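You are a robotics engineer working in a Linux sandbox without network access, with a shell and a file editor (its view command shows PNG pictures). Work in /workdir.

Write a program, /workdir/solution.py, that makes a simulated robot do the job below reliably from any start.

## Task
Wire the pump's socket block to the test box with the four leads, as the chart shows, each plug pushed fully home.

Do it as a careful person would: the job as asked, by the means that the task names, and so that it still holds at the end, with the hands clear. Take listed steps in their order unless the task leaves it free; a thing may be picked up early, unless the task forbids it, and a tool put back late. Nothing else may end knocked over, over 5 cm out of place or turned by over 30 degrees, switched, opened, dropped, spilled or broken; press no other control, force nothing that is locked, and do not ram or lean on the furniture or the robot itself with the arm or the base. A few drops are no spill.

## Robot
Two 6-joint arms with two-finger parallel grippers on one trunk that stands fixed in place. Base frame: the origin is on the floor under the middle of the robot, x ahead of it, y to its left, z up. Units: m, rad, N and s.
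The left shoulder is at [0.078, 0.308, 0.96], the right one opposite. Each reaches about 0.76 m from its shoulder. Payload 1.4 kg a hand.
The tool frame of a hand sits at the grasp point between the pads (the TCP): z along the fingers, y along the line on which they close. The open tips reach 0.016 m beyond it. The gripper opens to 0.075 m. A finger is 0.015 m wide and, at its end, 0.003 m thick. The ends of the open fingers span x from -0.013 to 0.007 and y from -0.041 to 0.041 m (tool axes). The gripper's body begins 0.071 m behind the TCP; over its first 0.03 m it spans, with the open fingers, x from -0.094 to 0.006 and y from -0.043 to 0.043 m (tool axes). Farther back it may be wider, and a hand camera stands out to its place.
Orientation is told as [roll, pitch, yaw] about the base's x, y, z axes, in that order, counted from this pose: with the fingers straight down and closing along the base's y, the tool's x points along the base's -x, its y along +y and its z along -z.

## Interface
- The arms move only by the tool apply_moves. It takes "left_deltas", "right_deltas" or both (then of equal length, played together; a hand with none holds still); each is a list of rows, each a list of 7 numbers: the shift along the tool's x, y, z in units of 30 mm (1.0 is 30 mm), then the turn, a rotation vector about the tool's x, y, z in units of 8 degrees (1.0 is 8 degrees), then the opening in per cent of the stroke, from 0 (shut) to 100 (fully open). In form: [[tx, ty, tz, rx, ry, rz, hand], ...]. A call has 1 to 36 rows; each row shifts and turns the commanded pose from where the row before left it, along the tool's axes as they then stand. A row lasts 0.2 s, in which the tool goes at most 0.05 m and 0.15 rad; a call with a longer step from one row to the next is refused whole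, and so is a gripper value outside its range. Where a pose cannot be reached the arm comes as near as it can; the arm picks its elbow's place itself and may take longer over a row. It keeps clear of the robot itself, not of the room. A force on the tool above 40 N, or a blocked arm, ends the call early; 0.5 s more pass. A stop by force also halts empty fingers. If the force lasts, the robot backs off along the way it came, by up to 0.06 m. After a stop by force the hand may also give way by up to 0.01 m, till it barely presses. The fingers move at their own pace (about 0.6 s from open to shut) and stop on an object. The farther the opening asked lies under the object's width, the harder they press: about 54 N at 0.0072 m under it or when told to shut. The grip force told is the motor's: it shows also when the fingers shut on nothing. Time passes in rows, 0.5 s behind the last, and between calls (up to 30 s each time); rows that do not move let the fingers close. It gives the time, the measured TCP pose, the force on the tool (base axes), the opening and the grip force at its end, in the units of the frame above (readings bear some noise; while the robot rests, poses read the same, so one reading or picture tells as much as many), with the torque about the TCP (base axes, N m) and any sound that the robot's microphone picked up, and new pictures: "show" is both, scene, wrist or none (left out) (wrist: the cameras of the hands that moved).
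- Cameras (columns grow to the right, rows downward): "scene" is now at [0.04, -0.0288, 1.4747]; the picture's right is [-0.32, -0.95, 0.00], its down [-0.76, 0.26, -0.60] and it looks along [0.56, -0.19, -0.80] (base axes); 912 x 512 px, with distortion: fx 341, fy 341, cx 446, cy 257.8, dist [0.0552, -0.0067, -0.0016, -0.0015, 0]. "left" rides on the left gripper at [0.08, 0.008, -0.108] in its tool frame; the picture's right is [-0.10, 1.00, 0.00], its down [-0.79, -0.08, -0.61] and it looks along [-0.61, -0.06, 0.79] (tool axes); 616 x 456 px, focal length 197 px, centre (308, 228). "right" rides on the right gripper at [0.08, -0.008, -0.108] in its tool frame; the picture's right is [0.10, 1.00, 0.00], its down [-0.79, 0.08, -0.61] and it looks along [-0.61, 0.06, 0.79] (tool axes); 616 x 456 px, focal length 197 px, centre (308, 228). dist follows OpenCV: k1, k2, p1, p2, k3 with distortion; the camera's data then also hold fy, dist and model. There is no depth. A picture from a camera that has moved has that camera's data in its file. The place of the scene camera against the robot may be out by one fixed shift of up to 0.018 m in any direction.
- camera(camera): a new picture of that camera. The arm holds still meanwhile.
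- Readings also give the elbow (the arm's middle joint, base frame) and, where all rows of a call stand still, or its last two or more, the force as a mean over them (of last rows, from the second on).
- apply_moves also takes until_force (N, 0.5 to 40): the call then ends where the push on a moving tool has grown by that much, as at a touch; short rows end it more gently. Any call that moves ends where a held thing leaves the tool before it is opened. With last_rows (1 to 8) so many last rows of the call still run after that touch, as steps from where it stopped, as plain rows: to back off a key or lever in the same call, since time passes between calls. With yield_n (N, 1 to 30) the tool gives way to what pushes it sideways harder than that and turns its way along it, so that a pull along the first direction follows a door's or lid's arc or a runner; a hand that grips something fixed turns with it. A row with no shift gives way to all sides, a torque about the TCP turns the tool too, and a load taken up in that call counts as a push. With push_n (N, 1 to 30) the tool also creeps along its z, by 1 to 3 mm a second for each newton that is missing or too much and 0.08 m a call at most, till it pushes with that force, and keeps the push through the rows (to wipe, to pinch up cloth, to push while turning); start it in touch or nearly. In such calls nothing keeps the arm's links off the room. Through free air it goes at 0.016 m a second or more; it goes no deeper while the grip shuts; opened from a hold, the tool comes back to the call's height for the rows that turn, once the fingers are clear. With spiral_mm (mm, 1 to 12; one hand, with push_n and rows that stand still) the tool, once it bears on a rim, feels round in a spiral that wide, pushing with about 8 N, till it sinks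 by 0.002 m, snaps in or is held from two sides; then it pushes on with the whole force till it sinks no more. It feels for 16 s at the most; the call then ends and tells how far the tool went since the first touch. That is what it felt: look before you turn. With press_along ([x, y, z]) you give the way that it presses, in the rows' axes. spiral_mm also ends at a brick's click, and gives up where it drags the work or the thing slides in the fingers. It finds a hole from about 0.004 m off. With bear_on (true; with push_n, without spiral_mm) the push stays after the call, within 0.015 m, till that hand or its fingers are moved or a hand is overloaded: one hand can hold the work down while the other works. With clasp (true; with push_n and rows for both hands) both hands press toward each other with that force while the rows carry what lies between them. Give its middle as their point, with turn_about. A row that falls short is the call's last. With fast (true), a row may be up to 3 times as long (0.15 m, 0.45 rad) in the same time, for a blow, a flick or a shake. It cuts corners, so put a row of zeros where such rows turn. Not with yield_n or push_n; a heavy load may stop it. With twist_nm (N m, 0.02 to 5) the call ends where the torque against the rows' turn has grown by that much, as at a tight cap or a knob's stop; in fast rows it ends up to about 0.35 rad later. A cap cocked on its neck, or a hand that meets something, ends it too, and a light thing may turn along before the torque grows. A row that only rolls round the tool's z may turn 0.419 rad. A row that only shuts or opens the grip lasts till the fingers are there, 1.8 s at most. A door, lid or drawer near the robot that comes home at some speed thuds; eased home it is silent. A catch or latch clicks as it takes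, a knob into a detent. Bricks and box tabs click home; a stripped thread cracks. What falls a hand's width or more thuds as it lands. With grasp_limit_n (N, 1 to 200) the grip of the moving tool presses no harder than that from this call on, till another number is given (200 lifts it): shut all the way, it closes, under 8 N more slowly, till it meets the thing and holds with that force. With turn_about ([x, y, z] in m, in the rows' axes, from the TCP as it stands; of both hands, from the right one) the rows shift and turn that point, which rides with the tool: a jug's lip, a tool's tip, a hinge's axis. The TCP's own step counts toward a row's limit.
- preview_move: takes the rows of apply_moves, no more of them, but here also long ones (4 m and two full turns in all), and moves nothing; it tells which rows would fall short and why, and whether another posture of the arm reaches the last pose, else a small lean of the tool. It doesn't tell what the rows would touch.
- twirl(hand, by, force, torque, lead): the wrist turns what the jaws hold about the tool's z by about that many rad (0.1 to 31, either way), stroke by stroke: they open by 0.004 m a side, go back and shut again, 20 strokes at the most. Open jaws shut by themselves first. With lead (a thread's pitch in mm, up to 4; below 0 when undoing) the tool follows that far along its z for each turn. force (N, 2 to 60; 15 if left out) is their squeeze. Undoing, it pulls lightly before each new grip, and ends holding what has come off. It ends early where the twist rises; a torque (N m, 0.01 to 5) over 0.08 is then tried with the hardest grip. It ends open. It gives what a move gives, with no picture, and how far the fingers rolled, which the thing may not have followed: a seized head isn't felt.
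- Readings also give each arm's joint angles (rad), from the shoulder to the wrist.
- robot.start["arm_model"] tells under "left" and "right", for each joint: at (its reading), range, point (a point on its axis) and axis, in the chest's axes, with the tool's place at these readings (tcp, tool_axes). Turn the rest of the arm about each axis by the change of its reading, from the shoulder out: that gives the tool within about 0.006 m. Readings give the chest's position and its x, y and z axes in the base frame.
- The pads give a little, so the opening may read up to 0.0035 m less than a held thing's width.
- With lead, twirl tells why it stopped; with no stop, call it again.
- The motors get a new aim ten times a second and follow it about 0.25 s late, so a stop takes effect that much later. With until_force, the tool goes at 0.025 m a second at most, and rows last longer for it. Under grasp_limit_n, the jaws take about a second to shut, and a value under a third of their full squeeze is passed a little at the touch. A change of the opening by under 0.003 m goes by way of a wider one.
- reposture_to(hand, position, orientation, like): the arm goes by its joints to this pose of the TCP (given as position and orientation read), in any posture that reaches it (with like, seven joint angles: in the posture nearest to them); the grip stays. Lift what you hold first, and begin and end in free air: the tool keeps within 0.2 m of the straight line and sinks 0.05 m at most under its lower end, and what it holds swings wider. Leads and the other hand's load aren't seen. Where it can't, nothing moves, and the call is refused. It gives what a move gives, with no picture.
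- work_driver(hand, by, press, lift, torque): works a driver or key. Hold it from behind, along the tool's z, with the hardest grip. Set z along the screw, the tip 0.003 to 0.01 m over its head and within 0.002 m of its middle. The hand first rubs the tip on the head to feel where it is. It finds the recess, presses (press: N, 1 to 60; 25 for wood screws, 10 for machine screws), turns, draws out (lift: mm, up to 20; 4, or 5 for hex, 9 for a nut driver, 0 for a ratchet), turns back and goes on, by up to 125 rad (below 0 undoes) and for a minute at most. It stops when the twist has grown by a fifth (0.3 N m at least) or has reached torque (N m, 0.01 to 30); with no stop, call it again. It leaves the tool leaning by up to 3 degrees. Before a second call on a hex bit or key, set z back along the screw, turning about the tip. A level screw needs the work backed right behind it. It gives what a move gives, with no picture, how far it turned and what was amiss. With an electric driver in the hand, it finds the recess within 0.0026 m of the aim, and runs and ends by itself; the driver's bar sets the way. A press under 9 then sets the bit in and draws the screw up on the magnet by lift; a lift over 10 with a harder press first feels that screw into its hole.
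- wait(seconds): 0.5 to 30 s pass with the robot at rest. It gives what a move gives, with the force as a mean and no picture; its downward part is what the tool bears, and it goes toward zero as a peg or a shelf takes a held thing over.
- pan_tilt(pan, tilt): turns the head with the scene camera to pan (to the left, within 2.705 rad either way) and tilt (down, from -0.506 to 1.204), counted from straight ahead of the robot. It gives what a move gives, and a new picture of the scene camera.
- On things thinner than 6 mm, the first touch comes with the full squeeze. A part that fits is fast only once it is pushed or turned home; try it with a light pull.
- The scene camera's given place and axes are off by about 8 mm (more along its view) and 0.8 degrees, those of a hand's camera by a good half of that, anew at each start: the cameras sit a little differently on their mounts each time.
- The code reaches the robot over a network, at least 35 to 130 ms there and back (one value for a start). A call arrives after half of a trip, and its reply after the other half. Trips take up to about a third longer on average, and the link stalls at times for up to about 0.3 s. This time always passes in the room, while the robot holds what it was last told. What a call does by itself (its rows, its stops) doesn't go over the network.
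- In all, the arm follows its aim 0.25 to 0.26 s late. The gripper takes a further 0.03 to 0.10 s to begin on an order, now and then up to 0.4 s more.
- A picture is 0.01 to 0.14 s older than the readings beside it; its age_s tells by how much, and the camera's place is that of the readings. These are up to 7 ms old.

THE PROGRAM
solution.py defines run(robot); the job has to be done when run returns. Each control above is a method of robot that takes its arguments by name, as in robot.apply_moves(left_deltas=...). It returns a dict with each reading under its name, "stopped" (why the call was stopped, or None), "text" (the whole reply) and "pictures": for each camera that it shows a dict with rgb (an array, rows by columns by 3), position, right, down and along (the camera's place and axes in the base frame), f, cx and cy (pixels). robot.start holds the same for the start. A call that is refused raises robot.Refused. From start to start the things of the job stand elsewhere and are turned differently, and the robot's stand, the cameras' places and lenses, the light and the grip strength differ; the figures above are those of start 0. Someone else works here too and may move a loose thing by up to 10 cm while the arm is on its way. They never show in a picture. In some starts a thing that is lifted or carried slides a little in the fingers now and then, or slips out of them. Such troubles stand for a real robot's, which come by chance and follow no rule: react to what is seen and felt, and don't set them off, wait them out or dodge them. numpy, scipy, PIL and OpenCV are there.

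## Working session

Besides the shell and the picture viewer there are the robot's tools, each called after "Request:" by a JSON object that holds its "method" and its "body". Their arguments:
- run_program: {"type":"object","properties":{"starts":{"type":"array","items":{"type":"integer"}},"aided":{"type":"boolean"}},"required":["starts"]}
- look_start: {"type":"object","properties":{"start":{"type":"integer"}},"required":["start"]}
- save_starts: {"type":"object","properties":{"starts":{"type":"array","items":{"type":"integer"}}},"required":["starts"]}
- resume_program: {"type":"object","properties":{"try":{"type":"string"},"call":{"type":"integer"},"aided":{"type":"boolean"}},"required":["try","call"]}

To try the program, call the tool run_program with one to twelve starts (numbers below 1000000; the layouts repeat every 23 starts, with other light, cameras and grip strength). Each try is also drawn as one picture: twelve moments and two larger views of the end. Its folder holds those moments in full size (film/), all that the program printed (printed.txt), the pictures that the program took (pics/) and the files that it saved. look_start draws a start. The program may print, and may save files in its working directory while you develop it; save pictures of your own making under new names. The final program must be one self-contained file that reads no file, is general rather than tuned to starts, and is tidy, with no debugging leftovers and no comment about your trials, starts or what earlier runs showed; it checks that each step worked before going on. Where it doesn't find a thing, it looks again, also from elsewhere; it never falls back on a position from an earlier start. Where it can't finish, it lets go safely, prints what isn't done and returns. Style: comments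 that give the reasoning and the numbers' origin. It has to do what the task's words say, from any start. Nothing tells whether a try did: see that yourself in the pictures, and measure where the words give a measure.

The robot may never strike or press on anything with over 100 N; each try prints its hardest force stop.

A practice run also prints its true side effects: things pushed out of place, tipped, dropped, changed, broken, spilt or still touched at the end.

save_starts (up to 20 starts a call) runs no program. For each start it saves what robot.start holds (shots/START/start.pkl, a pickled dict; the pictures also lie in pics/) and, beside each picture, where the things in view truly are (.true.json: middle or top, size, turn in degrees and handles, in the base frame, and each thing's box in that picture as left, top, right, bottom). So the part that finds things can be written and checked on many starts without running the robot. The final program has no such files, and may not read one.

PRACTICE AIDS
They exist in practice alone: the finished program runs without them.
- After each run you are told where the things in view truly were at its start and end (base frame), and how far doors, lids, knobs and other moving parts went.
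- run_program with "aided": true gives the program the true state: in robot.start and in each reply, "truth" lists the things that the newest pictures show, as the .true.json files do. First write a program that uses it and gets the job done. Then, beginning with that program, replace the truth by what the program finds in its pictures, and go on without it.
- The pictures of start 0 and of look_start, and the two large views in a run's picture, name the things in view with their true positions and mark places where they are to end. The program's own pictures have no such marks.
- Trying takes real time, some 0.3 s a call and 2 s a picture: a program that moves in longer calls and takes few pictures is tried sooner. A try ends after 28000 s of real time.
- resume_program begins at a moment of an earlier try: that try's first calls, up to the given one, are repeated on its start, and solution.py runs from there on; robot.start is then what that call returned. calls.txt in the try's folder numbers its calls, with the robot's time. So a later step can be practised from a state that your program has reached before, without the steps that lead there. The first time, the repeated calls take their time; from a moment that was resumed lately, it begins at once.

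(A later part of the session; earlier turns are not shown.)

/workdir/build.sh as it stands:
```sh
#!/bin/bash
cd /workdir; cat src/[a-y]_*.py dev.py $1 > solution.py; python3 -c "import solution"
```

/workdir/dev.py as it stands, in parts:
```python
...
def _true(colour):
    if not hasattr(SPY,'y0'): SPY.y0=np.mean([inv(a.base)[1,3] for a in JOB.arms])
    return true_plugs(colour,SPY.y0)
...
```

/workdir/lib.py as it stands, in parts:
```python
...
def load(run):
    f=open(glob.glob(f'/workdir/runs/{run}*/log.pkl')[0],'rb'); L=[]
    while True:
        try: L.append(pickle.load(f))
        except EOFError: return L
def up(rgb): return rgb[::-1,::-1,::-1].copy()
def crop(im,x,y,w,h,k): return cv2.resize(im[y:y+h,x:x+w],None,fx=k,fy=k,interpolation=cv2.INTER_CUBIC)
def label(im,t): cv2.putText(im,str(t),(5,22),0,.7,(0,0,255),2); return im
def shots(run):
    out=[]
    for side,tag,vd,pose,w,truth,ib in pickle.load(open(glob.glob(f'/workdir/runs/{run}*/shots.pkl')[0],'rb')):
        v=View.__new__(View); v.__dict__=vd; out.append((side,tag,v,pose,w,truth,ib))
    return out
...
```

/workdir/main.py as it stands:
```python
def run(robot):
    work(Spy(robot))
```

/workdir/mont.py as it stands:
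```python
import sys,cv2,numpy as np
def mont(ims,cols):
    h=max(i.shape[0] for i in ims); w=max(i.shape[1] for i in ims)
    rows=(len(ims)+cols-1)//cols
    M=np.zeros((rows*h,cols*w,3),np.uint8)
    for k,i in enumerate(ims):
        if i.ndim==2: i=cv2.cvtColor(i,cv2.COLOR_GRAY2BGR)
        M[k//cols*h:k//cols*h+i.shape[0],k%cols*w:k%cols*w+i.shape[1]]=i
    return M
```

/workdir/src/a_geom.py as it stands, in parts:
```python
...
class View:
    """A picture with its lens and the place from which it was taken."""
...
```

Request:
{"method": "run_program", "body": {"starts": [0], "aided": true}}

```text
start 0: the program crashed; ended at 70 s after 62 calls; force stops 0; side effects: none; picture: runs/018_start0/film.png
truly, at the start (base frame, m): green test lead middle [0.453, 0.199, 0.743]; green plug middle [0.579, 0.242, 0.747], turned -82.0 degrees; green plug middle [0.587, 0.189, 0.747], turned -83.0 degrees; red test lead middle [0.407, -0.533, 0.743]; red plug middle [0.54, -0.524, 0.747], turned -98.0 degrees; red plug middle [0.532, -0.577, 0.747], turned -98.0 degrees; blue test lead middle [0.435, 0.299, 0.744]; blue plug middle [0.518, 0.405, 0.747], turned -51.0 degrees; blue plug middle [0.552, 0.362, 0.747], turned -54.0 degrees; yellow test lead middle [0.571, -0.403, 0.743]; yellow plug middle [0.697, -0.36, 0.747], turned -83.0 degrees; yellow plug middle [0.704, -0.414, 0.747], turned -83.0 degrees
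truly, at the end (base frame, m): green test lead middle [0.453, 0.199, 0.743]; green plug middle [0.579, 0.242, 0.747], turned -82.0 degrees; green plug middle [0.587, 0.189, 0.747], turned -83.0 degrees; red test lead middle [0.407, -0.533, 0.743]; red plug middle [0.54, -0.524, 0.747], turned -98.0 degrees; red plug middle [0.532, -0.577, 0.747], turned -98.0 degrees; blue test lead middle [0.435, 0.299, 0.744]; blue plug middle [0.518, 0.405, 0.747], turned -51.0 degrees; blue plug middle [0.552, 0.362, 0.747], turned -54.0 degrees; yellow test lead middle [0.571, -0.403, 0.743]; yellow plug middle [0.697, -0.36, 0.747], turned -83.0 degrees; yellow plug middle [0.704, -0.414, 0.747], turned -83.0 degrees
Traceback (most recent call last):
  File "solution.py", line 1186, in run
    work(Spy(robot))
    ~~~~^^^^^^^^^^^^
  File "solution.py", line 1141, in work
    job.wire(colour)
    ~~~~~~~~^^^^^^^^
  File "solution.py", line 1129, in wire
    option = self.choose(colour, socket)
  File "solution.py", line 946, in choose
    note("view", arm.side, pp(pose), "truth", tp(colour))
                                              ~~^^^^^^^^
  File "solution.py", line 1176, in tp
    def tp(colour): return ' '.join('(%.0f,%.0f,%.0f h%.0f t%d)'%(*(c*1000),np.degrees((h+np.pi)%(2*np.pi)-np.pi),t) for c,h,t in _true(colour))
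                                                                                                                                  ~~~~~^^^^^^^^
  File "solution.py", line 1175, in _true
    return true_plugs(colour,SPY.y0)
  File "solution.py", line 1171, in true_plugs
    return [(np.array(t['centre'])-[.491,y0,.785]-.008*along(D(t['yaw']+90)),D(t['yaw']+90),t['tilt']) for t in SPY.truth if t['name']==colour+' plug']
             ~~~~~~~~~~~~~~~~~~~~~^~~~~~~~~~~~~~~
TypeError: unsupported operand type(s) for -: 'float' and 'function'
```

```bash
cd /workdir && sed -i "s/if not hasattr(SPY,'y0')/if 'y0' not in SPY.__dict__/" dev.py && ./build.sh main.py && cat runs/018_start0/notes.txt; wc -l solution.py
```

```text
31 right match 0.71 mount 0.09 fit 0.77 n 7 [ 22.2   5.1   3.2   0.1 -12.4  14.2   2.1  -1.3   5.6 -25.8   9.3 -24.9   2.3   0.5   1.7]
60 left match 0.71 mount 0.07 fit 0.70 n 8 [ 28.9   8.9  -0.2   4.2 -12.5   1.  -14.9  -9.1  14.4   8.  -16.1  52.6   5.    9.7  -6.9]
60 == green EARTH
1186 solution.py
```

Request:
{"method": "run_program", "body": {"starts": [0], "aided": true}}

```text
start 0: the program ran to its end; ended at 911 s after 866 calls; force stops 0; side effects: none; picture: runs/019_start0/film.png
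truly, at the start (base frame, m): green test lead middle [0.453, 0.199, 0.743]; green plug middle [0.579, 0.242, 0.747], turned -82.0 degrees; green plug middle [0.587, 0.189, 0.747], turned -83.0 degrees; red test lead middle [0.407, -0.533, 0.743]; red plug middle [0.54, -0.524, 0.747], turned -98.0 degrees; red plug middle [0.532, -0.577, 0.747], turned -98.0 degrees; blue test lead middle [0.435, 0.299, 0.744]; blue plug middle [0.518, 0.405, 0.747], turned -51.0 degrees; blue plug middle [0.552, 0.362, 0.747], turned -54.0 degrees; yellow test lead middle [0.571, -0.403, 0.743]; yellow plug middle [0.697, -0.36, 0.747], turned -83.0 degrees; yellow plug middle [0.704, -0.414, 0.747], turned -83.0 degrees
truly, at the end (base frame, m): green test lead middle [0.338, 0.111, 0.762]; green plug middle [0.482, 0.135, 0.785], turned -89.0 degrees; green plug middle [0.426, 0.171, 0.746], turned 103.0 degrees; red test lead middle [0.392, 0.003, 0.771]; red plug middle [0.483, 0.09, 0.785], turned -89.0 degrees; red plug middle [0.483, -0.08, 0.785], turned -90.0 degrees; blue test lead middle [0.393, 0.019, 0.775]; blue plug middle [0.483, -0.12, 0.785], turned -91.0 degrees; blue plug middle [0.483, 0.045, 0.785], turned -90.0 degrees; yellow test lead middle [0.407, -0.127, 0.773]; yellow plug middle [0.483, 0.0, 0.785], turned 90.0 degrees; yellow plug middle [0.483, -0.24, 0.785], turned -90.0 degrees
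```

```bash
cd /workdir
grep -v -e creep -e align runs/019_start0/notes.txt | cut -c1-210 | head -150
```

```text
31 right match 0.71 mount 0.09 fit 0.78 n 7 [ 21.8   4.2   3.5  -1.1  -9.8  15.3   3.5  -9.7  14.2 -25.9  12.7 -20.8  -2.6  -1.5   0.1]
60 left match 0.71 mount 0.08 fit 0.70 n 8 [ 27.    9.6  -1.2   4.9  -9.7   1.1 -13.9 -14.   12.7  13.9 -16.4  50.9   3.6   8.   -8.4]
60 == green EARTH
62 view left (-20,175,200 h-0) truth (80,106,-38 h8 t90) (88,53,-38 h7 t90)
63    seen green (75,105,-38 h9) 0.77 16 doubt 0.0
63    seen green (84,52,-38 h9) 0.75 18 doubt 0.0
63    seen green (27,99,-38 h-176) 0.45 5 doubt 1.6
63    seen green (-32,23,-38 h-151) 0.33 11 doubt 2.3
63   do fit_plug 0.32 left ['(75,105,-38 h9)', '(65,104,-29 h9)']
67    hover (76,104,-38 h8) 0.69 truth (80,106,-38 h8 t90) (88,53,-38 h7 t90)
67    costs [0.  0.2 0.4 0.3]
77    near pos [ 67.7 103.5  -9.7] cmd-pos [ 8.8  2.8  0.5  0.  -1.2  1.2] goal-pos [-1.3 -0.5 -0.9  0.2  0.4 -0.2] F [-5.2  0.9  2.1] w 0.0263
79    down pos [ 68.3 106.  -26.5] cmd-pos [ -3.4   3.4 -15.    0.4   0.4   1. ] goal-pos [-1.9 -3.  -2.2  0.3  0.4 -0.5] F [-3.3 -0.6  7.2] w 0.0263
82    shut pos [ 69.2 107.1 -26.1] cmd-pos [ -4.1   2.5 -11.8   0.3   0.7   0.7]  F [-1.2 -0.7  3.8] w 0.0118
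88    carried True pos [-89.9  -0.2  49.8] cmd-pos [ 3.2 -1.5 -0.7  0.7  0.1  0.7]  F [-3.4  3.4 -0.5] w 0.0118
91    in hand [ 0.9 -5.6  4.2] 0.74 true (-50.0,-3.7,3.0 t89) rel (3.0,-0.5,-2.0)
102    touch [2.3 0.1 3. ] true (-30.0,0.1,8.0 t93) rel (2.0,-0.0,-0.9)
104    slid [ 2.5  0.7 -2.7]
107    8 N [ 2.4  1.4 -3.2] true (-30.0,1.1,1.0 t93) rel (2.0,-0.3,-1.5)
120    touch [2.2 2.8 7.3] true (-30.0,3.1,12.0 t93) rel (2.2,0.3,-1.0)
122    slid [ 2.5  0.4 -1.8]
125    8 N [ 2.5  0.8 -1.7] true (-30.0,1.1,3.0 t93) rel (2.0,0.4,-0.8)
138    touch [ 2.3 -1.7  6.1] true (-30.0,-1.9,11.0 t93) rel (2.0,-0.3,-1.0)
140    slid [ 2.  -3.  -2.9]
143    8 N [ 2.4 -2.3 -2.6] true (-30.0,-3.1,1.0 t94) rel (2.0,-0.5,-1.7)
150    touch [2.2 5.3 7.5] true (-30.0,5.1,12.0 t94) rel (2.2,-0.0,-0.9)
152    slid [ 2.6  5.3 -3.8]
155    8 N [ 2.4  5.  -4.2] true (-30.0,5.1,0.0 t93) rel (2.0,-0.0,-1.4)
168    touch [ 2.4 -3.7  6.5] true (-30.0,-3.9,11.0 t93) rel (2.1,-0.3,-1.1)
170    slid [ 2.1 -4.4 -1.8]
173    8 N [ 2.4 -3.5 -1.2] true (-30.0,-3.9,3.0 t94) rel (2.1,-0.3,-1.3)
173    PUT DOWN
180 == green EARTH
182 view left (-100,45,140 h-0) truth (-88,-19,-38 h-36 t90) (88,52,-38 h6 t90)
183    seen green (-91,-22,-38 h-36) 0.85 38 doubt 0.0
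183    seen green (84,51,-38 h8) 0.69 38 doubt 0.2
183    seen green (-18,30,-38 h23) 0.49 36 doubt 1.4
183    seen green (-113,21,-38 h-126) 0.45 38 doubt 1.6
183   do fit_plug 0.12 left ['(-91,-22,-38 h-36)', '(-99,-16,-29 h-36)']
186    hover (-91,-20,-38 h-37) 0.82 truth (-88,-19,-38 h-36 t90) (88,52,-38 h6 t90)
186    costs [0.  0.3 0.2 0.4 0.6]
194    near pos [-99.2 -14.3 -10.1] cmd-pos [ 3.4  0.6  9.7 -1.  -1.7 -0.5] goal-pos [-0.3  0.2 -0.6 -0.2  0.1  0.3] F [ 3.1 -2.1 -2.5] w 0.026
196    down pos [-100.6  -13.3  -27.3] cmd-pos [-1.6  2.3 -8.3 -0.   0.4 -0.5] goal-pos [ 1.2 -0.7 -1.3 -0.1  0.4  0.4] F [-5.8  0.8 12.2] w 0.0258
199    shut pos [-99.6 -13.1 -26.8] cmd-pos [-0.5  1.1 -3.2 -0.2  0.2 -0.4]  F [-2.  -0.4  4.2] w 0.0124
203    carried True pos [-89.4   1.8  52.5] cmd-pos [ 5.4 -2.4 12.3 -0.8 -1.4  0.8]  F [ 1.2  0.5 -3.5] w 0.0124
206    in hand [ 2.1 -4.8  0. ] 0.67 true (-49.0,0.2,5.0 t89) rel (4.9,-0.1,-1.7)
221    touch [-1.1 -0.7  3.7] true (-30.0,-0.7,7.0 t89) rel (5.1,-0.1,-1.8)
223    slid [ 1.5 -0.5 -2. ]
226    8 N [ 1.9 -0.3 -2.4] true (-27.0,0.3,1.0 t88) rel (5.1,0.6,-1.7)
228       ! ['stopped in row 3 (left hand): the arm was blocked; the commanded pose is now the measured one']
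228    f 14 pos [-37.    0.7  10.4] cmd-pos [0. 0. 0. 0. 0. 0.]  F [ 0.  -2.3  0.1] w 0.0123
230       ! ['heard: snap', 'stopped in row 9 (left hand): the arm was blocked; the commanded pose is now the measured one']
230    f 18 pos [-31.3   1.4  11.3] cmd-pos [0. 0. 0. 0. 0. 0.]  F [-0.9  0.  -0.3] w 0.0123
233    pressed [13.3 -0.1 -2.4] heard: snap
237    seated EARTH [3.9] 0.81 truth (-17,0,0 h-1 t89) (88,52,-38 h7 t90)
237 == green PE
239 view left (-100,45,140 h-0) truth (-17,0,0 h-1 t89) (88,52,-38 h7 t90)
240    seen green (84,53,-38 h8) 0.73 38 doubt 0.0
240    seen green (-43,11,-38 h-75) 0.54 38 doubt 1.1
240    seen green (-36,24,-38 h-155) 0.50 12 doubt 1.3
240    seen green (-51,61,-38 h92) 0.42 4 doubt 1.8
242 view left (-110,-165,120 h-0) truth (-17,0,0 h-1 t89) (88,52,-38 h7 t90)
243    seen green (-36,42,-38 h-69) 0.46 32 doubt 1.6
243    seen green (-52,95,-38 h103) 0.41 38 doubt 1.8
243    seen green (-63,19,-38 h-1) 0.32 38 doubt 2.4
243    seen green (-89,115,-38 h179) 0.31 38 doubt 2.5
243   do fit_plug 1.58 left ['(-36,42,-38 h-69)', '(-39,51,-29 h-69)']
247    hover (-34,36,-38 h-69) 0.11 truth (-17,0,0 h-1 t89) (88,52,-38 h7 t90)
247 == green PE
249 view left (-100,45,140 h-0) truth (-17,0,0 h-1 t89) (88,52,-38 h7 t90)
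250    seen green (85,52,-38 h8) 0.76 38 doubt 0.0
250    seen green (-47,18,-38 h-82) 0.55 38 doubt 1.0
250    seen green (-52,67,-38 h94) 0.43 5 doubt 1.7
250   do fit_plug 2.40 right ['(-52,67,-38 h94)', '(-52,57,-29 h84)']
256    hover (-52,71,-38 h94) 0.21 truth (-17,0,0 h-1 t89) (88,52,-38 h7 t90)
256 == green PE
261 view left (-100,45,140 h-0) truth (-17,0,0 h-1 t89) (88,52,-38 h7 t90)
262    seen green (85,53,-38 h8) 0.75 38 doubt 0.0
262    seen green (-44,16,-38 h-78) 0.51 38 doubt 1.2
262    seen green (-36,24,-38 h-156) 0.51 12 doubt 1.3
262    seen green (-51,66,-38 h93) 0.41 5 doubt 3.4
264 view left (-20,175,200 h-0) truth (-17,0,0 h-1 t89) (88,52,-38 h7 t90)
265    seen green (84,52,-38 h7) 0.77 17 doubt 0.0
265    seen green (-56,3,-38 h-79) 0.44 10 doubt 1.7
265    seen green (-76,90,-38 h116) 0.36 9 doubt 2.2
265    seen green (-28,30,-38 h23) 0.35 6 doubt 3.7
265   do drag 3.04 left ['(-44,16,-38 h-78)', '(-51,62,-28 h-86)', '(-117,86,-28 h-51)']
268    profile [0. 0. 0. 0. 0. 0. 0. 0. 0. 0. 0. 0. 0. 0. 0. 0. 0. 0. 0.]
268 == green PE
271 view left (-100,45,140 h-0) truth (-17,0,0 h-1 t89) (88,52,-38 h7 t90)
272    seen green (87,53,-38 h8) 0.76 38 doubt 0.0
272    seen green (-45,15,-38 h-79) 0.53 38 doubt 1.1
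272    seen green (-36,23,-38 h-156) 0.51 12 doubt 1.3
272    seen green (-51,65,-38 h93) 0.44 5 doubt 3.2
274 view left (-20,175,200 h-0) truth (-17,0,0 h-1 t89) (88,52,-38 h7 t90)
275    seen green (84,52,-38 h8) 0.75 17 doubt 0.0
275    seen green (-54,-4,-38 h-76) 0.42 10 doubt 1.8
275    seen green (-76,90,-38 h116) 0.36 9 doubt 2.1
275    seen green (-30,30,-38 h24) 0.35 6 doubt 3.7
275   do drag 3.26 left ['(-54,-4,-38 h-76)', '(-61,46,-28 h-89)', '(-165,84,-28 h-55)']
278    profile [0. 0. 0. 0. 0. 0. 0. 0. 0. 0. 0. 0. 0. 0. 0. 0. 0. 0. 0.]
278 == green PE
281 view left (-100,45,140 h-0) truth (-17,0,0 h-1 t89) (88,52,-38 h7 t90)
282    seen green (84,52,-38 h8) 0.75 38 doubt 0.0
282    seen green (-46,16,-38 h-79) 0.52 38 doubt 1.2
282    seen green (-36,23,-38 h-155) 0.50 12 doubt 1.3
282    seen green (-52,66,-38 h93) 0.44 5 doubt 3.2
284 view left (-110,-165,120 h-0) truth (-17,0,0 h-1 t89) (88,52,-38 h7 t90)
285    seen green (-55,100,-38 h106) 0.40 38 doubt 1.9
285    seen green (-40,49,-38 h-74) 0.40 31 doubt 3.4
285    seen green (-74,115,-38 h150) 0.34 38 doubt 2.3
285    seen green (-64,19,-38 h-1) 0.32 38 doubt 2.4
287 view left (-20,175,200 h-0) truth (-17,0,0 h-1 t89) (88,52,-38 h7 t90)
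288    seen green (86,51,-38 h8) 0.74 18 doubt 0.0
288    seen green (-53,-4,-38 h-77) 0.41 11 doubt 1.9
288    seen green (-75,89,-38 h116) 0.37 9 doubt 2.1
288    seen green (-86,22,-38 h170) 0.29 16 doubt 2.6
292 view right (-110,-245,120 h-0) truth (-17,0,0 h-1 t89) (88,52,-38 h7 t90)
293    seen green (-7,33,-38 h27) 0.44 15 doubt 1.7
293    seen green (-40,70,-38 h-74) 0.33 29 doubt 3.8
293    seen green (-54,15,-38 h-165) 0.32 3 doubt 2.4
293    seen green (-67,122,-38 h17) 0.25 22 doubt 2.8
293   do drag 3.64 left ['(-7,33,-38 h27)', '(-128,58,-28 h-81)', '(-157,165,-28 h-47)']
298    profile [0.  0.  0.  0.  0.7 4.6 7.8 9.6 9.9 5.  0.4 0.  0.  0.  0.  0.  0.  0.  0. ]
308    near pos [-123.8   58.4   -4. ] cmd-pos [ 2.8 -3.2  7.7 -0.1 -0.5 -0.1] goal-pos [-6.5 -0.5 -5.6 -0.3  1.4 -0.4] F [-0.1  0.9 -3. ] w 0.0217
310    down pos [-119.8   57.4  -22.5] cmd-pos [ -7.    0.2 -12.5   0.4   1.   -0.3] goal-pos [-10.5   0.6  -5.1  -0.1   2.2  -0.7] F [-0.9  1.6  7.5] w 0.0217
313    dragged pos [-128.5   56.6  -22.9] cmd-pos [ 3.3  0.2 -6.   0.4 -1.2 -0.5]  F [-0.8 -0.7  7.5] w 0.0
316 == green PE
318 view left (-100,45,140 h-0) truth (-17,0,0 h-1 t89) (88,53,-38 h7 t90)
319    seen green (84,53,-38 h8) 0.74 38 doubt 0.0
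319    seen green (-44,10,-38 h-74) 0.54 38 doubt 1.1
319    seen green (-38,23,-38 h-155) 0.52 12 doubt 1.2
319    seen green (-51,61,-38 h92) 0.42 4 doubt 3.3
321 view left (-20,175,200 h-0) truth (-17,0,0 h-1 t89) (88,53,-38 h7 t90)
322    seen green (83,52,-38 h8) 0.74 17 doubt 0.0
322    seen green (-54,-4,-38 h-76) 0.42 11 doubt 1.8
322    seen green (-27,30,-38 h24) 0.39 6 doubt 3.5
322    seen green (-76,90,-38 h116) 0.36 9 doubt 2.1
324 view left (-110,-165,120 h-0) truth (-17,0,0 h-1 t89) (88,53,-38 h7 t90)
325    seen green (-37,40,-38 h-70) 0.45 32 doubt 3.1
325    seen green (-53,95,-38 h103) 0.41 38 doubt 1.9
325    seen green (-64,18,-38 h-3) 0.36 38 doubt 2.2
325    seen green (-107,31,-38 h148) 0.31 6 doubt 2.4
327 view left (-100,275,160 h-0) truth (-17,0,0 h-1 t89) (88,53,-38 h7 t90)
328    seen green (84,49,-38 h9) 0.66 38 doubt 0.4
328    seen green (-53,27,-38 h92) 0.52 7 doubt 1.2
328    seen green (-44,19,-38 h-152) 0.49 12 doubt 1.4
328    seen green (-46,-22,-38 h-76) 0.48 38 doubt 1.4
328   do drag 4.12 left ['(84,53,-38 h8)', '(-114,33,-28 h-38)', '(-154,33,-28 h-3)']
331    profile [ 0.   0.   0.   0.1  0.8  3.8  8.4  9.9 10.  10.   8.4  3.9  1.   0.3  0.1  0.   0.   0.   0. ]
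```

View /workdir/runs/019_start0/film.png

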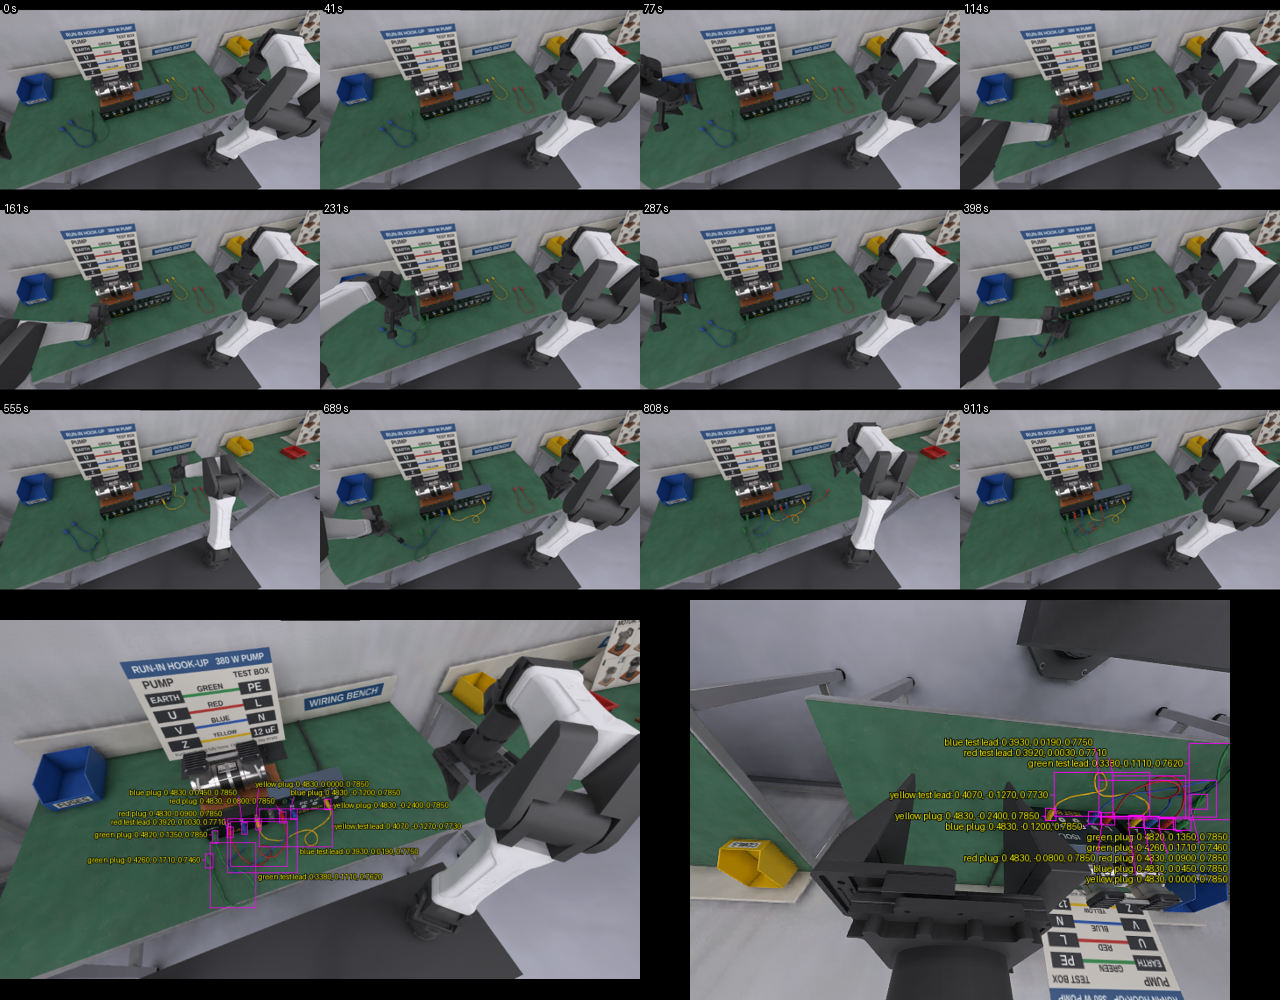

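```bash
cd /workdir && grep -v -e creep -e align -e 'seen.*doubt [1-9]' runs/019_start0/notes.txt | cut -c1-190 | awk '$1>=331' | sed 's/cmd-pos \[[^]]*\]//' 
```

```text
331    profile [ 0.   0.   0.   0.1  0.8  3.8  8.4  9.9 10.  10.   8.4  3.9  1.   0.3  0.1  0.   0.   0.   0. ]
341    near pos [-113.1   31.3   -7.4]  goal-pos [-1.1  1.3 -2.2  0.4  0.6 -0.2] F [ 3.9 -0.7 -1.6] w 0.0219
343    down pos [-110.6   30.   -25.5]  goal-pos [-3.6  2.6 -2.1  0.7  1.4 -0.2] F [-0.2  1.9  8. ] w 0.0219
346    pinched pos [-108.3   29.7  -25.2]   F [0.7 1.2 1.7] w 0.0015
348    dragged pos [-150.3   34.3  -22.3]   F [0.5 0.5 1.1] w 0.0014
351 == green PE
353 view left (-20,175,200 h-0) truth (-17,0,0 h-1 t89) (52,53,-38 h-1 t90)
354    seen green (48,51,-38 h-1) 0.81 14 doubt 0.0
354   do drag 1.64 left ['(48,51,-38 h-1)', '(-43,45,-28 h11)', '(-147,83,-28 h-11)']
357    profile [ 7.8  7.5  7.4  7.8  8.   8.2  8.7  9.7 10.  10.  10.   9.3  7.2  5.5  4.9  4.4  3.9  3.5  3.3]
367    near pos [-37.   42.8  -5.5]  goal-pos [-6.1  1.6 -4.4  0.2  1.   0.3] F [ 0.1  1.  -2.6] w 0.0217
369    down pos [-34.   40.6 -25.2]  goal-pos [-9.1  3.8 -2.7  0.7  1.9  0.5] F [-0.7 -0.6  5. ] w 0.0217
372    pinched pos [-34.2  40.8 -25.1]   F [-0.9  1.   1.6] w 0.0009
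374    dragged pos [-133.9   76.6  -14.8]   F [ 0.4 -2.   2.9] w 0.0009
377 == green PE
379 view left (-100,45,140 h-0) truth (-17,0,0 h-1 t91) (-47,63,-38 h-10 t90)
382 view left (-20,175,200 h-0) truth (-17,0,0 h-1 t91) (-47,63,-38 h-10 t90)
383   do drag 2.81 left ['(-49,58,-38 h-10)', '(-96,64,-28 h-0)', '(-133,50,-28 h4)']
386    profile [ 6.7  7.9  8.5  8.5  8.   7.2  6.1  5.6  6.8  9.5 10.  10.   9.9  8.3  2.6  0.2  0.   0.   0. ]
394    near pos [-96.6  61.2  -9.7]  goal-pos [ 0.7  0.4  0.1  0.2 -0.2 -0.2] F [ 0.8 -0.9  1.9] w 0.022
396    down pos [-94.3  60.1 -25.2]  goal-pos [-1.6  1.5 -2.4  0.4  0.  -0.4] F [-1.3  0.6  7. ] w 0.022
399    pinched pos [-93.4  65.7 -25.1]   F [0.2 0.  6.2] w 0.0018
401    dragged pos [-124.9   49.3  -21.1]   F [1.9 0.  2.2] w 0.0018
404 == yellow 12 uF
408 view right (-20,-585,200 h-0) truth (198,-496,-38 h7 t90) (205,-550,-38 h7 t90)
409    seen yellow (204,-542,-38 h8) 0.85 38 doubt 0.0
409    seen yellow (197,-488,-38 h8) 0.85 38 doubt 0.0
409    seen yellow (217,-539,-38 h10) 0.66 38 doubt 0.3
409    seen yellow (211,-486,-38 h11) 0.65 38 doubt 0.4
409   do fit_plug 0.22 right ['(204,-542,-38 h8)', '(194,-543,-29 h8)']
412    hover (204,-542,-38 h7) 0.85 truth (198,-496,-38 h7 t90) (205,-550,-38 h7 t90)
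412    costs [0.2 0.4 0.5]
422    near pos [ 193.8 -541.   -14.9]  goal-pos [ 0.7 -2.4  4.3 -0.3 -0.4 -0.4] F [ 7.9 -1.1 -1.7] w 0.026
424    down pos [ 195.6 -541.2  -27.5]  goal-pos [-1.1 -2.2 -1.1 -0.3  0.1 -0.5] F [-4.6  0.8  3.9] w 0.026
427    shut pos [ 196.7 -541.7  -27.2]   F [-7.1  1.5  3.3] w 0.0116
434    carried True pos [ -90.4 -378.1   50.3]   F [ 4.  -0.5 -2.4] w 0.0116
437    in hand [-7.3 -1.9  0.4] 0.89 true (-53.0,-373.9,2.0 t89) rel (-0.2,-0.4,-3.4)
452    touch [4.5 2.3 3.8] true (-30.0,-373.1,3.0 t89) rel (-0.5,-0.0,-3.0)
454    slid [8.9 0.4 1.7]
457    8 N [ 8.9 -0.1  1.3] true (-25.0,-374.8,0.0 t90) rel (0.1,0.1,-3.1)
459    f 14 pos [ -30.9 -374.5   12.5]   F [-14.3  -0.7  -2.1] w 0.0116
461       ! ['heard: snap', 'stopped in row 3 (right hand): the arm was blocked; the commanded pose is now the measured one']
461    f 18 pos [ -26.7 -377.4   11.6]   F [-1.2  0.1  0.9] w 0.0116
464    pressed [13.6 -0.   1.3] heard: snap
468    seated 12 uF [4.6] 0.86 truth (212,-472,-38 h179 t90) (-16,-375,0 h0 t90)
468 == yellow Z
471 view right (-20,-585,200 h-0) truth (212,-472,-38 h179 t90) (-16,-375,0 h0 t90)
472    seen yellow (195,-469,-38 h-1) 0.85 38 doubt 0.0
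472    seen yellow (210,-468,-38 h3) 0.63 38 doubt 0.6
472   do fit_plug 0.36 right ['(195,-469,-38 h-1)', '(185,-470,-29 h9)']
475    hover (194,-470,-38 h-1) 0.87 truth (212,-472,-38 h179 t90) (-16,-375,0 h0 t90)
475    costs [0.4 0.5]
485    near pos [ 183.3 -473.1   -8.5]  goal-pos [ 0.8  2.6 -2.1  0.7 -0.   0.6] F [-9.4  0.3  1.7] w 0.0259
487    down pos [ 185.1 -473.2  -27.4]  goal-pos [-1.   2.7 -1.2  0.7  0.5  0.6] F [-1.3  0.3  3.2] w 0.0258
490    shut pos [ 185.7 -473.1  -26.8]   F [ 1.1 -0.5  2.6] w 0.0118
498    carried True pos [ -87.3 -138.2   49.2]   F [1.  0.2 3. ] w 0.0116
501    in hand [-1.6 -3.6  0.6] 0.90 true (-31.0,-135.8,2.0 t90) rel (19.6,-0.2,-2.7)
514    touch [ 0.8 -1.4  4.1] true (-14.0,-136.8,5.0 t89) rel (19.2,-0.4,-2.8)
516    slid [ 4.4 -0.1 -0.5]
519    8 N [ 8.2 -0.3 -0.7] true (-6.0,-134.7,0.0 t90) rel (19.8,0.6,-2.5)
521    f 14 pos [ -32.5 -136.3   12.3]   F [-17.1  -4.1  -0.9] w 0.0116
523       ! ['heard: snap']
523    f 18 pos [ -27.  -136.7   12.2]   F [-19.8  -2.6  -2.5] w 0.0116
526    pressed [13.7 -0.2 -0.8] heard: snap
530    seated Z [4.9] 0.83 truth (-0,-135,0 h-180 t90) (-16,-375,0 h0 t90)
530 == blue V
535 view left (-20,175,200 h-0) truth (-0,246,-38 h41 t90) (37,204,-38 h36 t90)
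536    seen blue (-3,247,-38 h41) 0.87 8 doubt 0.0
536    seen blue (33,204,-38 h36) 0.86 16 doubt 0.0
536   do fit_plug 0.00 left ['(33,204,-38 h36)', '(25,199,-29 h36)']
539    hover (36,204,-38 h35) 0.83 truth (-0,246,-38 h41 t90) (37,204,-38 h36 t90)
539    costs [0.  0.2 0.2 0.3 0.3]
549    near pos [ 30.5 198.8 -10.1]  goal-pos [-2.7 -0.7 -0.6  0.3  0.3 -0.2] F [-0.8  1.4 -2.9] w 0.0258
551    down pos [ 33.5 198.6 -25.5]  goal-pos [-5.7 -0.4 -3.1  0.4  1.2 -0.2] F [-3.4 -1.3  8.1] w 0.0259
554    shut pos [ 31.9 201.7 -25.8]   F [-2.4 -0.9  5.1] w 0.0121
560    carried True pos [-87.5 -90.1  49.7]   F [-2.9  4.1 -0.2] w 0.0121
563    in hand [-4.6 -2.6  2.6] 0.85 true (-55.0,-89.8,1.0 t89) rel (-4.9,-0.4,-2.2)
578    touch [8.9 4.2 2.8] true (-30.0,-85.8,4.0 t91) rel (-4.9,0.0,-1.9)
580    slid [10.   2.6 -6. ]
583    8 N [ 9.   2.3 -6.4] true (-30.0,-87.8,-5.0 t92) rel (-4.9,-0.2,-1.4)
596    touch [9.  3.9 5.4] true (-30.0,-85.9,6.0 t92) rel (-4.9,0.4,-2.1)
598    slid [ 9.2  2.5 -4.9]
601    8 N [ 9.1  3.  -5.3] true (-30.0,-86.8,-5.0 t92) rel (-4.9,0.2,-2.3)
614    touch [ 9.1 -2.2  7.3] true (-30.0,-91.8,8.0 t92) rel (-4.9,0.3,-1.8)
616    slid [13.1 -0.3 -1.1]
619    8 N [15.2  0.1 -1.4] true (-24.0,-89.9,-1.0 t92) rel (-5.1,0.1,-2.1)
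621    f 14 pos [-25.  -88.9   9.6]   F [-17.5   4.    1.1] w 0.012
623       ! ['heard: snap']
623    f 18 pos [-19.9 -88.2   9.8]   F [-21.1   3.    0. ] w 0.012
626    pressed [13.6 -0.1 -1.4] heard: snap
630    seated V [4.3] 0.80 truth (1,244,-39 h44 t90) (-16,-90,0 h0 t91)
630 == blue N
632 view left (-20,175,200 h-0) truth (1,244,-39 h44 t90) (-16,-90,0 h0 t91)
633    seen blue (-1,242,-38 h45) 0.86 11 doubt 0.0
633   do fit_plug 0.00 left ['(-1,242,-38 h45)', '(-8,235,-29 h45)']
636    hover (1,244,-38 h45) 0.83 truth (1,244,-39 h44 t90) (-16,-90,0 h0 t91)
636    costs [0.  0.2 0.2 0.4 0.4]
646    near pos [ -2.6 238.   -8.2]  goal-pos [-3.9 -1.  -2.5  0.1  0.6 -0.1] F [-0.6  0.1 -4. ] w 0.0259
648    down pos [ -0.8 238.4 -25.6]  goal-pos [-5.7 -1.4 -3.  -0.2  1.3 -0.3] F [-2.4 -2.1  8.8] w 0.0259
651    shut pos [ -2.  240.8 -25.4]   F [-1.  -0.9  5. ] w 0.0115
658    carried True pos [ -91.  -256.5   51.6]   F [ 0.  -0.1  2.8] w 0.0115
661    in hand [-3.3 -3.   1.2] 0.84 true (-60.0,-255.7,1.0 t89) rel (-5.0,0.3,-2.6)
678    touch [ 9.4 -3.4  8.7] true (-30.0,-258.7,10.0 t90) rel (-5.4,-0.6,-1.8)
680    slid [12.4  0.2 -0.3]
683    8 N [16.9  0.3 -0.7] true (-22.0,-254.8,0.0 t90) rel (-4.9,0.1,-2.1)
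685    f 14 pos [ -23.1 -253.1   11.8]   F [-18.5   8.4  -0.2] w 0.0115
687       ! ['heard: snap']
687    f 18 pos [ -17.6 -251.9   11.7]   F [-22.4   9.6  -0.7] w 0.0115
690    pressed [13.7  0.1 -1. ] heard: snap
694    seated N [4.2] 0.81 truth (-16,-255,0 h-1 t90) (-16,-90,0 h0 t91)
694 == red L
699 view right (-20,-585,200 h-0) truth (41,-658,-38 h-8 t90) (33,-711,-38 h-8 t90)
700    seen red (34,-709,-38 h-9) 0.90 8 doubt 0.0
700    seen red (41,-656,-38 h-8) 0.90 10 doubt 0.0
700   do fit_plug 0.00 right ['(34,-709,-38 h-9)', '(24,-708,-29 h-9)']
703    hover (35,-708,-38 h-8) 0.86 truth (41,-658,-38 h-8 t90) (33,-711,-38 h-8 t90)
703    costs [0.  0.3 0.2 0.4 0.3]
713    near pos [  23.4 -706.5  -12.1]  goal-pos [ 1.5  0.   1.5  0.1 -0.3  0.2] F [ 6.  -3.6 -2.9] w 0.026
715    down pos [  21.4 -707.2  -25.3]  goal-pos [ 3.5  0.7 -3.3  0.2 -0.5  0.5] F [-4.1  2.2  6. ] w 0.0263
718    shut pos [  21.2 -707.4  -25. ]   F [-1.4  0.7  2.2] w 0.0123
725    carried True pos [ -89.9 -217.3   50.6]   F [-2.6 -3.7  0.1] w 0.0123
728    in hand [-0.3 -3.1 -1.8] 0.88 true (-48.0,-214.8,3.0 t91) rel (4.3,0.0,-2.0)
741    touch [0.1 2.2 4.7] true (-30.0,-213.9,6.0 t88) rel (3.8,-0.7,-1.9)
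743    slid [3.7 0.3 0.3]
746    8 N [ 6.3 -0.1 -0.1] true (-24.0,-215.9,1.0 t89) rel (3.6,-0.7,-1.7)
748    f 14 pos [ -33.7 -215.7   12.8]   F [-15.7  -2.   -3. ] w 0.0123
750       ! ['heard: snap', 'stopped in row 2 (right hand): the arm was blocked; the commanded pose is now the measured one']
750    f 18 pos [ -30.2 -216.1   12.1]   F [-0.8 -0.6 -0.4] w 0.0123
753    pressed [13.6 -0.  -0.3] heard: snap
757    seated L [3.3] 0.86 truth (45,-600,-39 h-51 t90) (-16,-215,0 h1 t89)
757 == red U
760 view right (-20,-585,200 h-0) truth (45,-600,-39 h-51 t90) (-16,-215,0 h1 t89)
761    seen red (44,-599,-38 h-51) 0.90 25 doubt 0.0
761   do fit_plug 0.08 right ['(44,-599,-38 h-51)', '(37,-591,-29 h-51)']
764    hover (43,-600,-38 h-51) 0.85 truth (45,-600,-39 h-51 t90) (-16,-215,0 h1 t89)
764    costs [0.  0.4 0.2 0.3]
772    near pos [  37.1 -592.1  -10.6]  goal-pos [ 0.  -0.2 -0.  -0.1 -0.   0.1] F [-0.3  0.4 -1.8] w 0.0263
774    down pos [  37.9 -592.1  -25. ]  goal-pos [-0.8 -0.1 -3.6 -0.1  0.4 -0.2] F [-1.1  0.7  5.9] w 0.0263
777    shut pos [  37.8 -592.5  -24.8]   F [-0.5  0.2  2.4] w 0.012
784    carried True pos [-88.1 -49.7  50.7]   F [0.4 0.3 1.5] w 0.0117
787    in hand [-1.5 -1.9 -2.2] 0.90 true (-49.0,-43.7,8.0 t91) rel (0.5,0.9,-2.2)
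802    touch [3.6 1.3 9.3] true (-30.0,-44.1,8.0 t88) rel (0.4,-0.1,-2.9)
804    slid [3.4 1.9 6.9]
807    8 N [3.7 1.5 7.8] true (-30.0,-43.9,7.0 t88) rel (0.3,-0.4,-2.5)
820    touch [ 3.4  3.3 10.2] true (-30.0,-41.9,9.0 t88) rel (0.6,-0.3,-2.9)
823    slid [3.3 2.7 0.9]
826    8 N [3.5 2.5 1.9] true (-30.0,-42.9,1.0 t88) rel (0.4,-0.5,-2.8)
837    touch [ 3.6 -2.4 12.9] true (-30.0,-46.9,12.0 t88) rel (0.4,0.4,-2.6)
840    slid [6.2 0.2 2.1]
843    8 N [10.4 -0.4  2. ] true (-23.0,-44.9,1.0 t89) rel (0.5,0.2,-2.3)
845    f 14 pos [-28.9 -46.3  13.1]   F [-15.4  -3.4  -2.1] w 0.0117
847       ! ['heard: snap']
847    f 18 pos [-23.  -47.2  12.9]   F [-21.3  -7.6  -3.4] w 0.0117
850    pressed [13.5 -0.3  1.6] heard: snap
854    seated U [2.7] 0.81 truth (-16,-45,0 h1 t89) (-16,-215,0 h0 t90)
857    seated EARTH [-3.7] 0.68 truth (-17,0,0 h1 t91) (-57,38,-39 h-167 t90)
857    seated 12 uF [2.4] 0.79 truth (-0,-135,0 h-180 t90) (-16,-375,0 h0 t90)
857    seated Z [3.9] 0.78 truth (-0,-135,0 h-180 t90) (-16,-375,0 h0 t90)
857    seated V [2.3] 0.82 truth (-16,-255,0 h-1 t90) (-16,-90,0 h0 t90)
857    seated N [2.5] 0.72 truth (-16,-255,0 h-1 t90) (-16,-90,0 h0 t90)
857    seated L [2.2] 0.82 truth (-16,-45,0 h1 t89) (-16,-215,0 h0 t90)
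857    seated U [0.5] 0.79 truth (-16,-45,0 h1 t89) (-16,-215,0 h0 t90)
862    seated EARTH [0.5] 0.75 truth (-17,0,0 h1 t91) (-57,38,-39 h-167 t90)
862    seated 12 uF [-0.3] 0.83 truth (-0,-135,0 h-180 t90) (-16,-375,0 h0 t90)
862    seated Z [3.1] 0.81 truth (-0,-135,0 h-180 t90) (-16,-375,0 h0 t90)
862    seated V [3.5] 0.85 truth (-16,-255,0 h-1 t90) (-16,-90,0 h0 t90)
862    seated N [-0.7] 0.81 truth (-16,-255,0 h-1 t90) (-16,-90,0 h0 t90)
862    seated L [2.9] 0.86 truth (-16,-45,0 h1 t89) (-16,-215,0 h0 t90)
862    seated U [1.8] 0.83 truth (-16,-45,0 h1 t89) (-16,-215,0 h0 t90)
```

```bash
cd /workdir && cat >> lib.py <<'E'
def kept(run):
    f=open(glob.glob(f'/workdir/runs/{run}*/shots.pkl')[0],'rb'); out=[]
    while True:
        try: n,tag,side,vd,pose,filled,truth=pickle.load(f)
        except EOFError: return out
        v=View.__new__(View); v.__dict__=vd; out.append((n,tag,side,v,pose,filled,truth))
def grid(ims,cols,name='v/a.png'):
    h,w=ims[0].shape[:2]; ims=ims+[np.zeros_like(ims[0])]*(-len(ims)%cols)
    cv2.imwrite(name,np.vstack([np.hstack(ims[i:i+cols]) for i in range(0,len(ims),cols)]))
E
python3 -c "
from lib import *
K=kept('019')
ims=[label(crop(up(v.rgb),228,130,160,130,2.5),f'{n} {tag}') for n,tag,side,v,pose,filled,truth in K if tag.startswith('held')]
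grid(ims,3)
ims=[label(up(v.rgb),f'{n} {tag}') for n,tag,side,v,pose,filled,truth in K if n in (237,240,265) or tag=='final']
grid(ims,3,'v/b.png')
"
```

```text
(no output)
```

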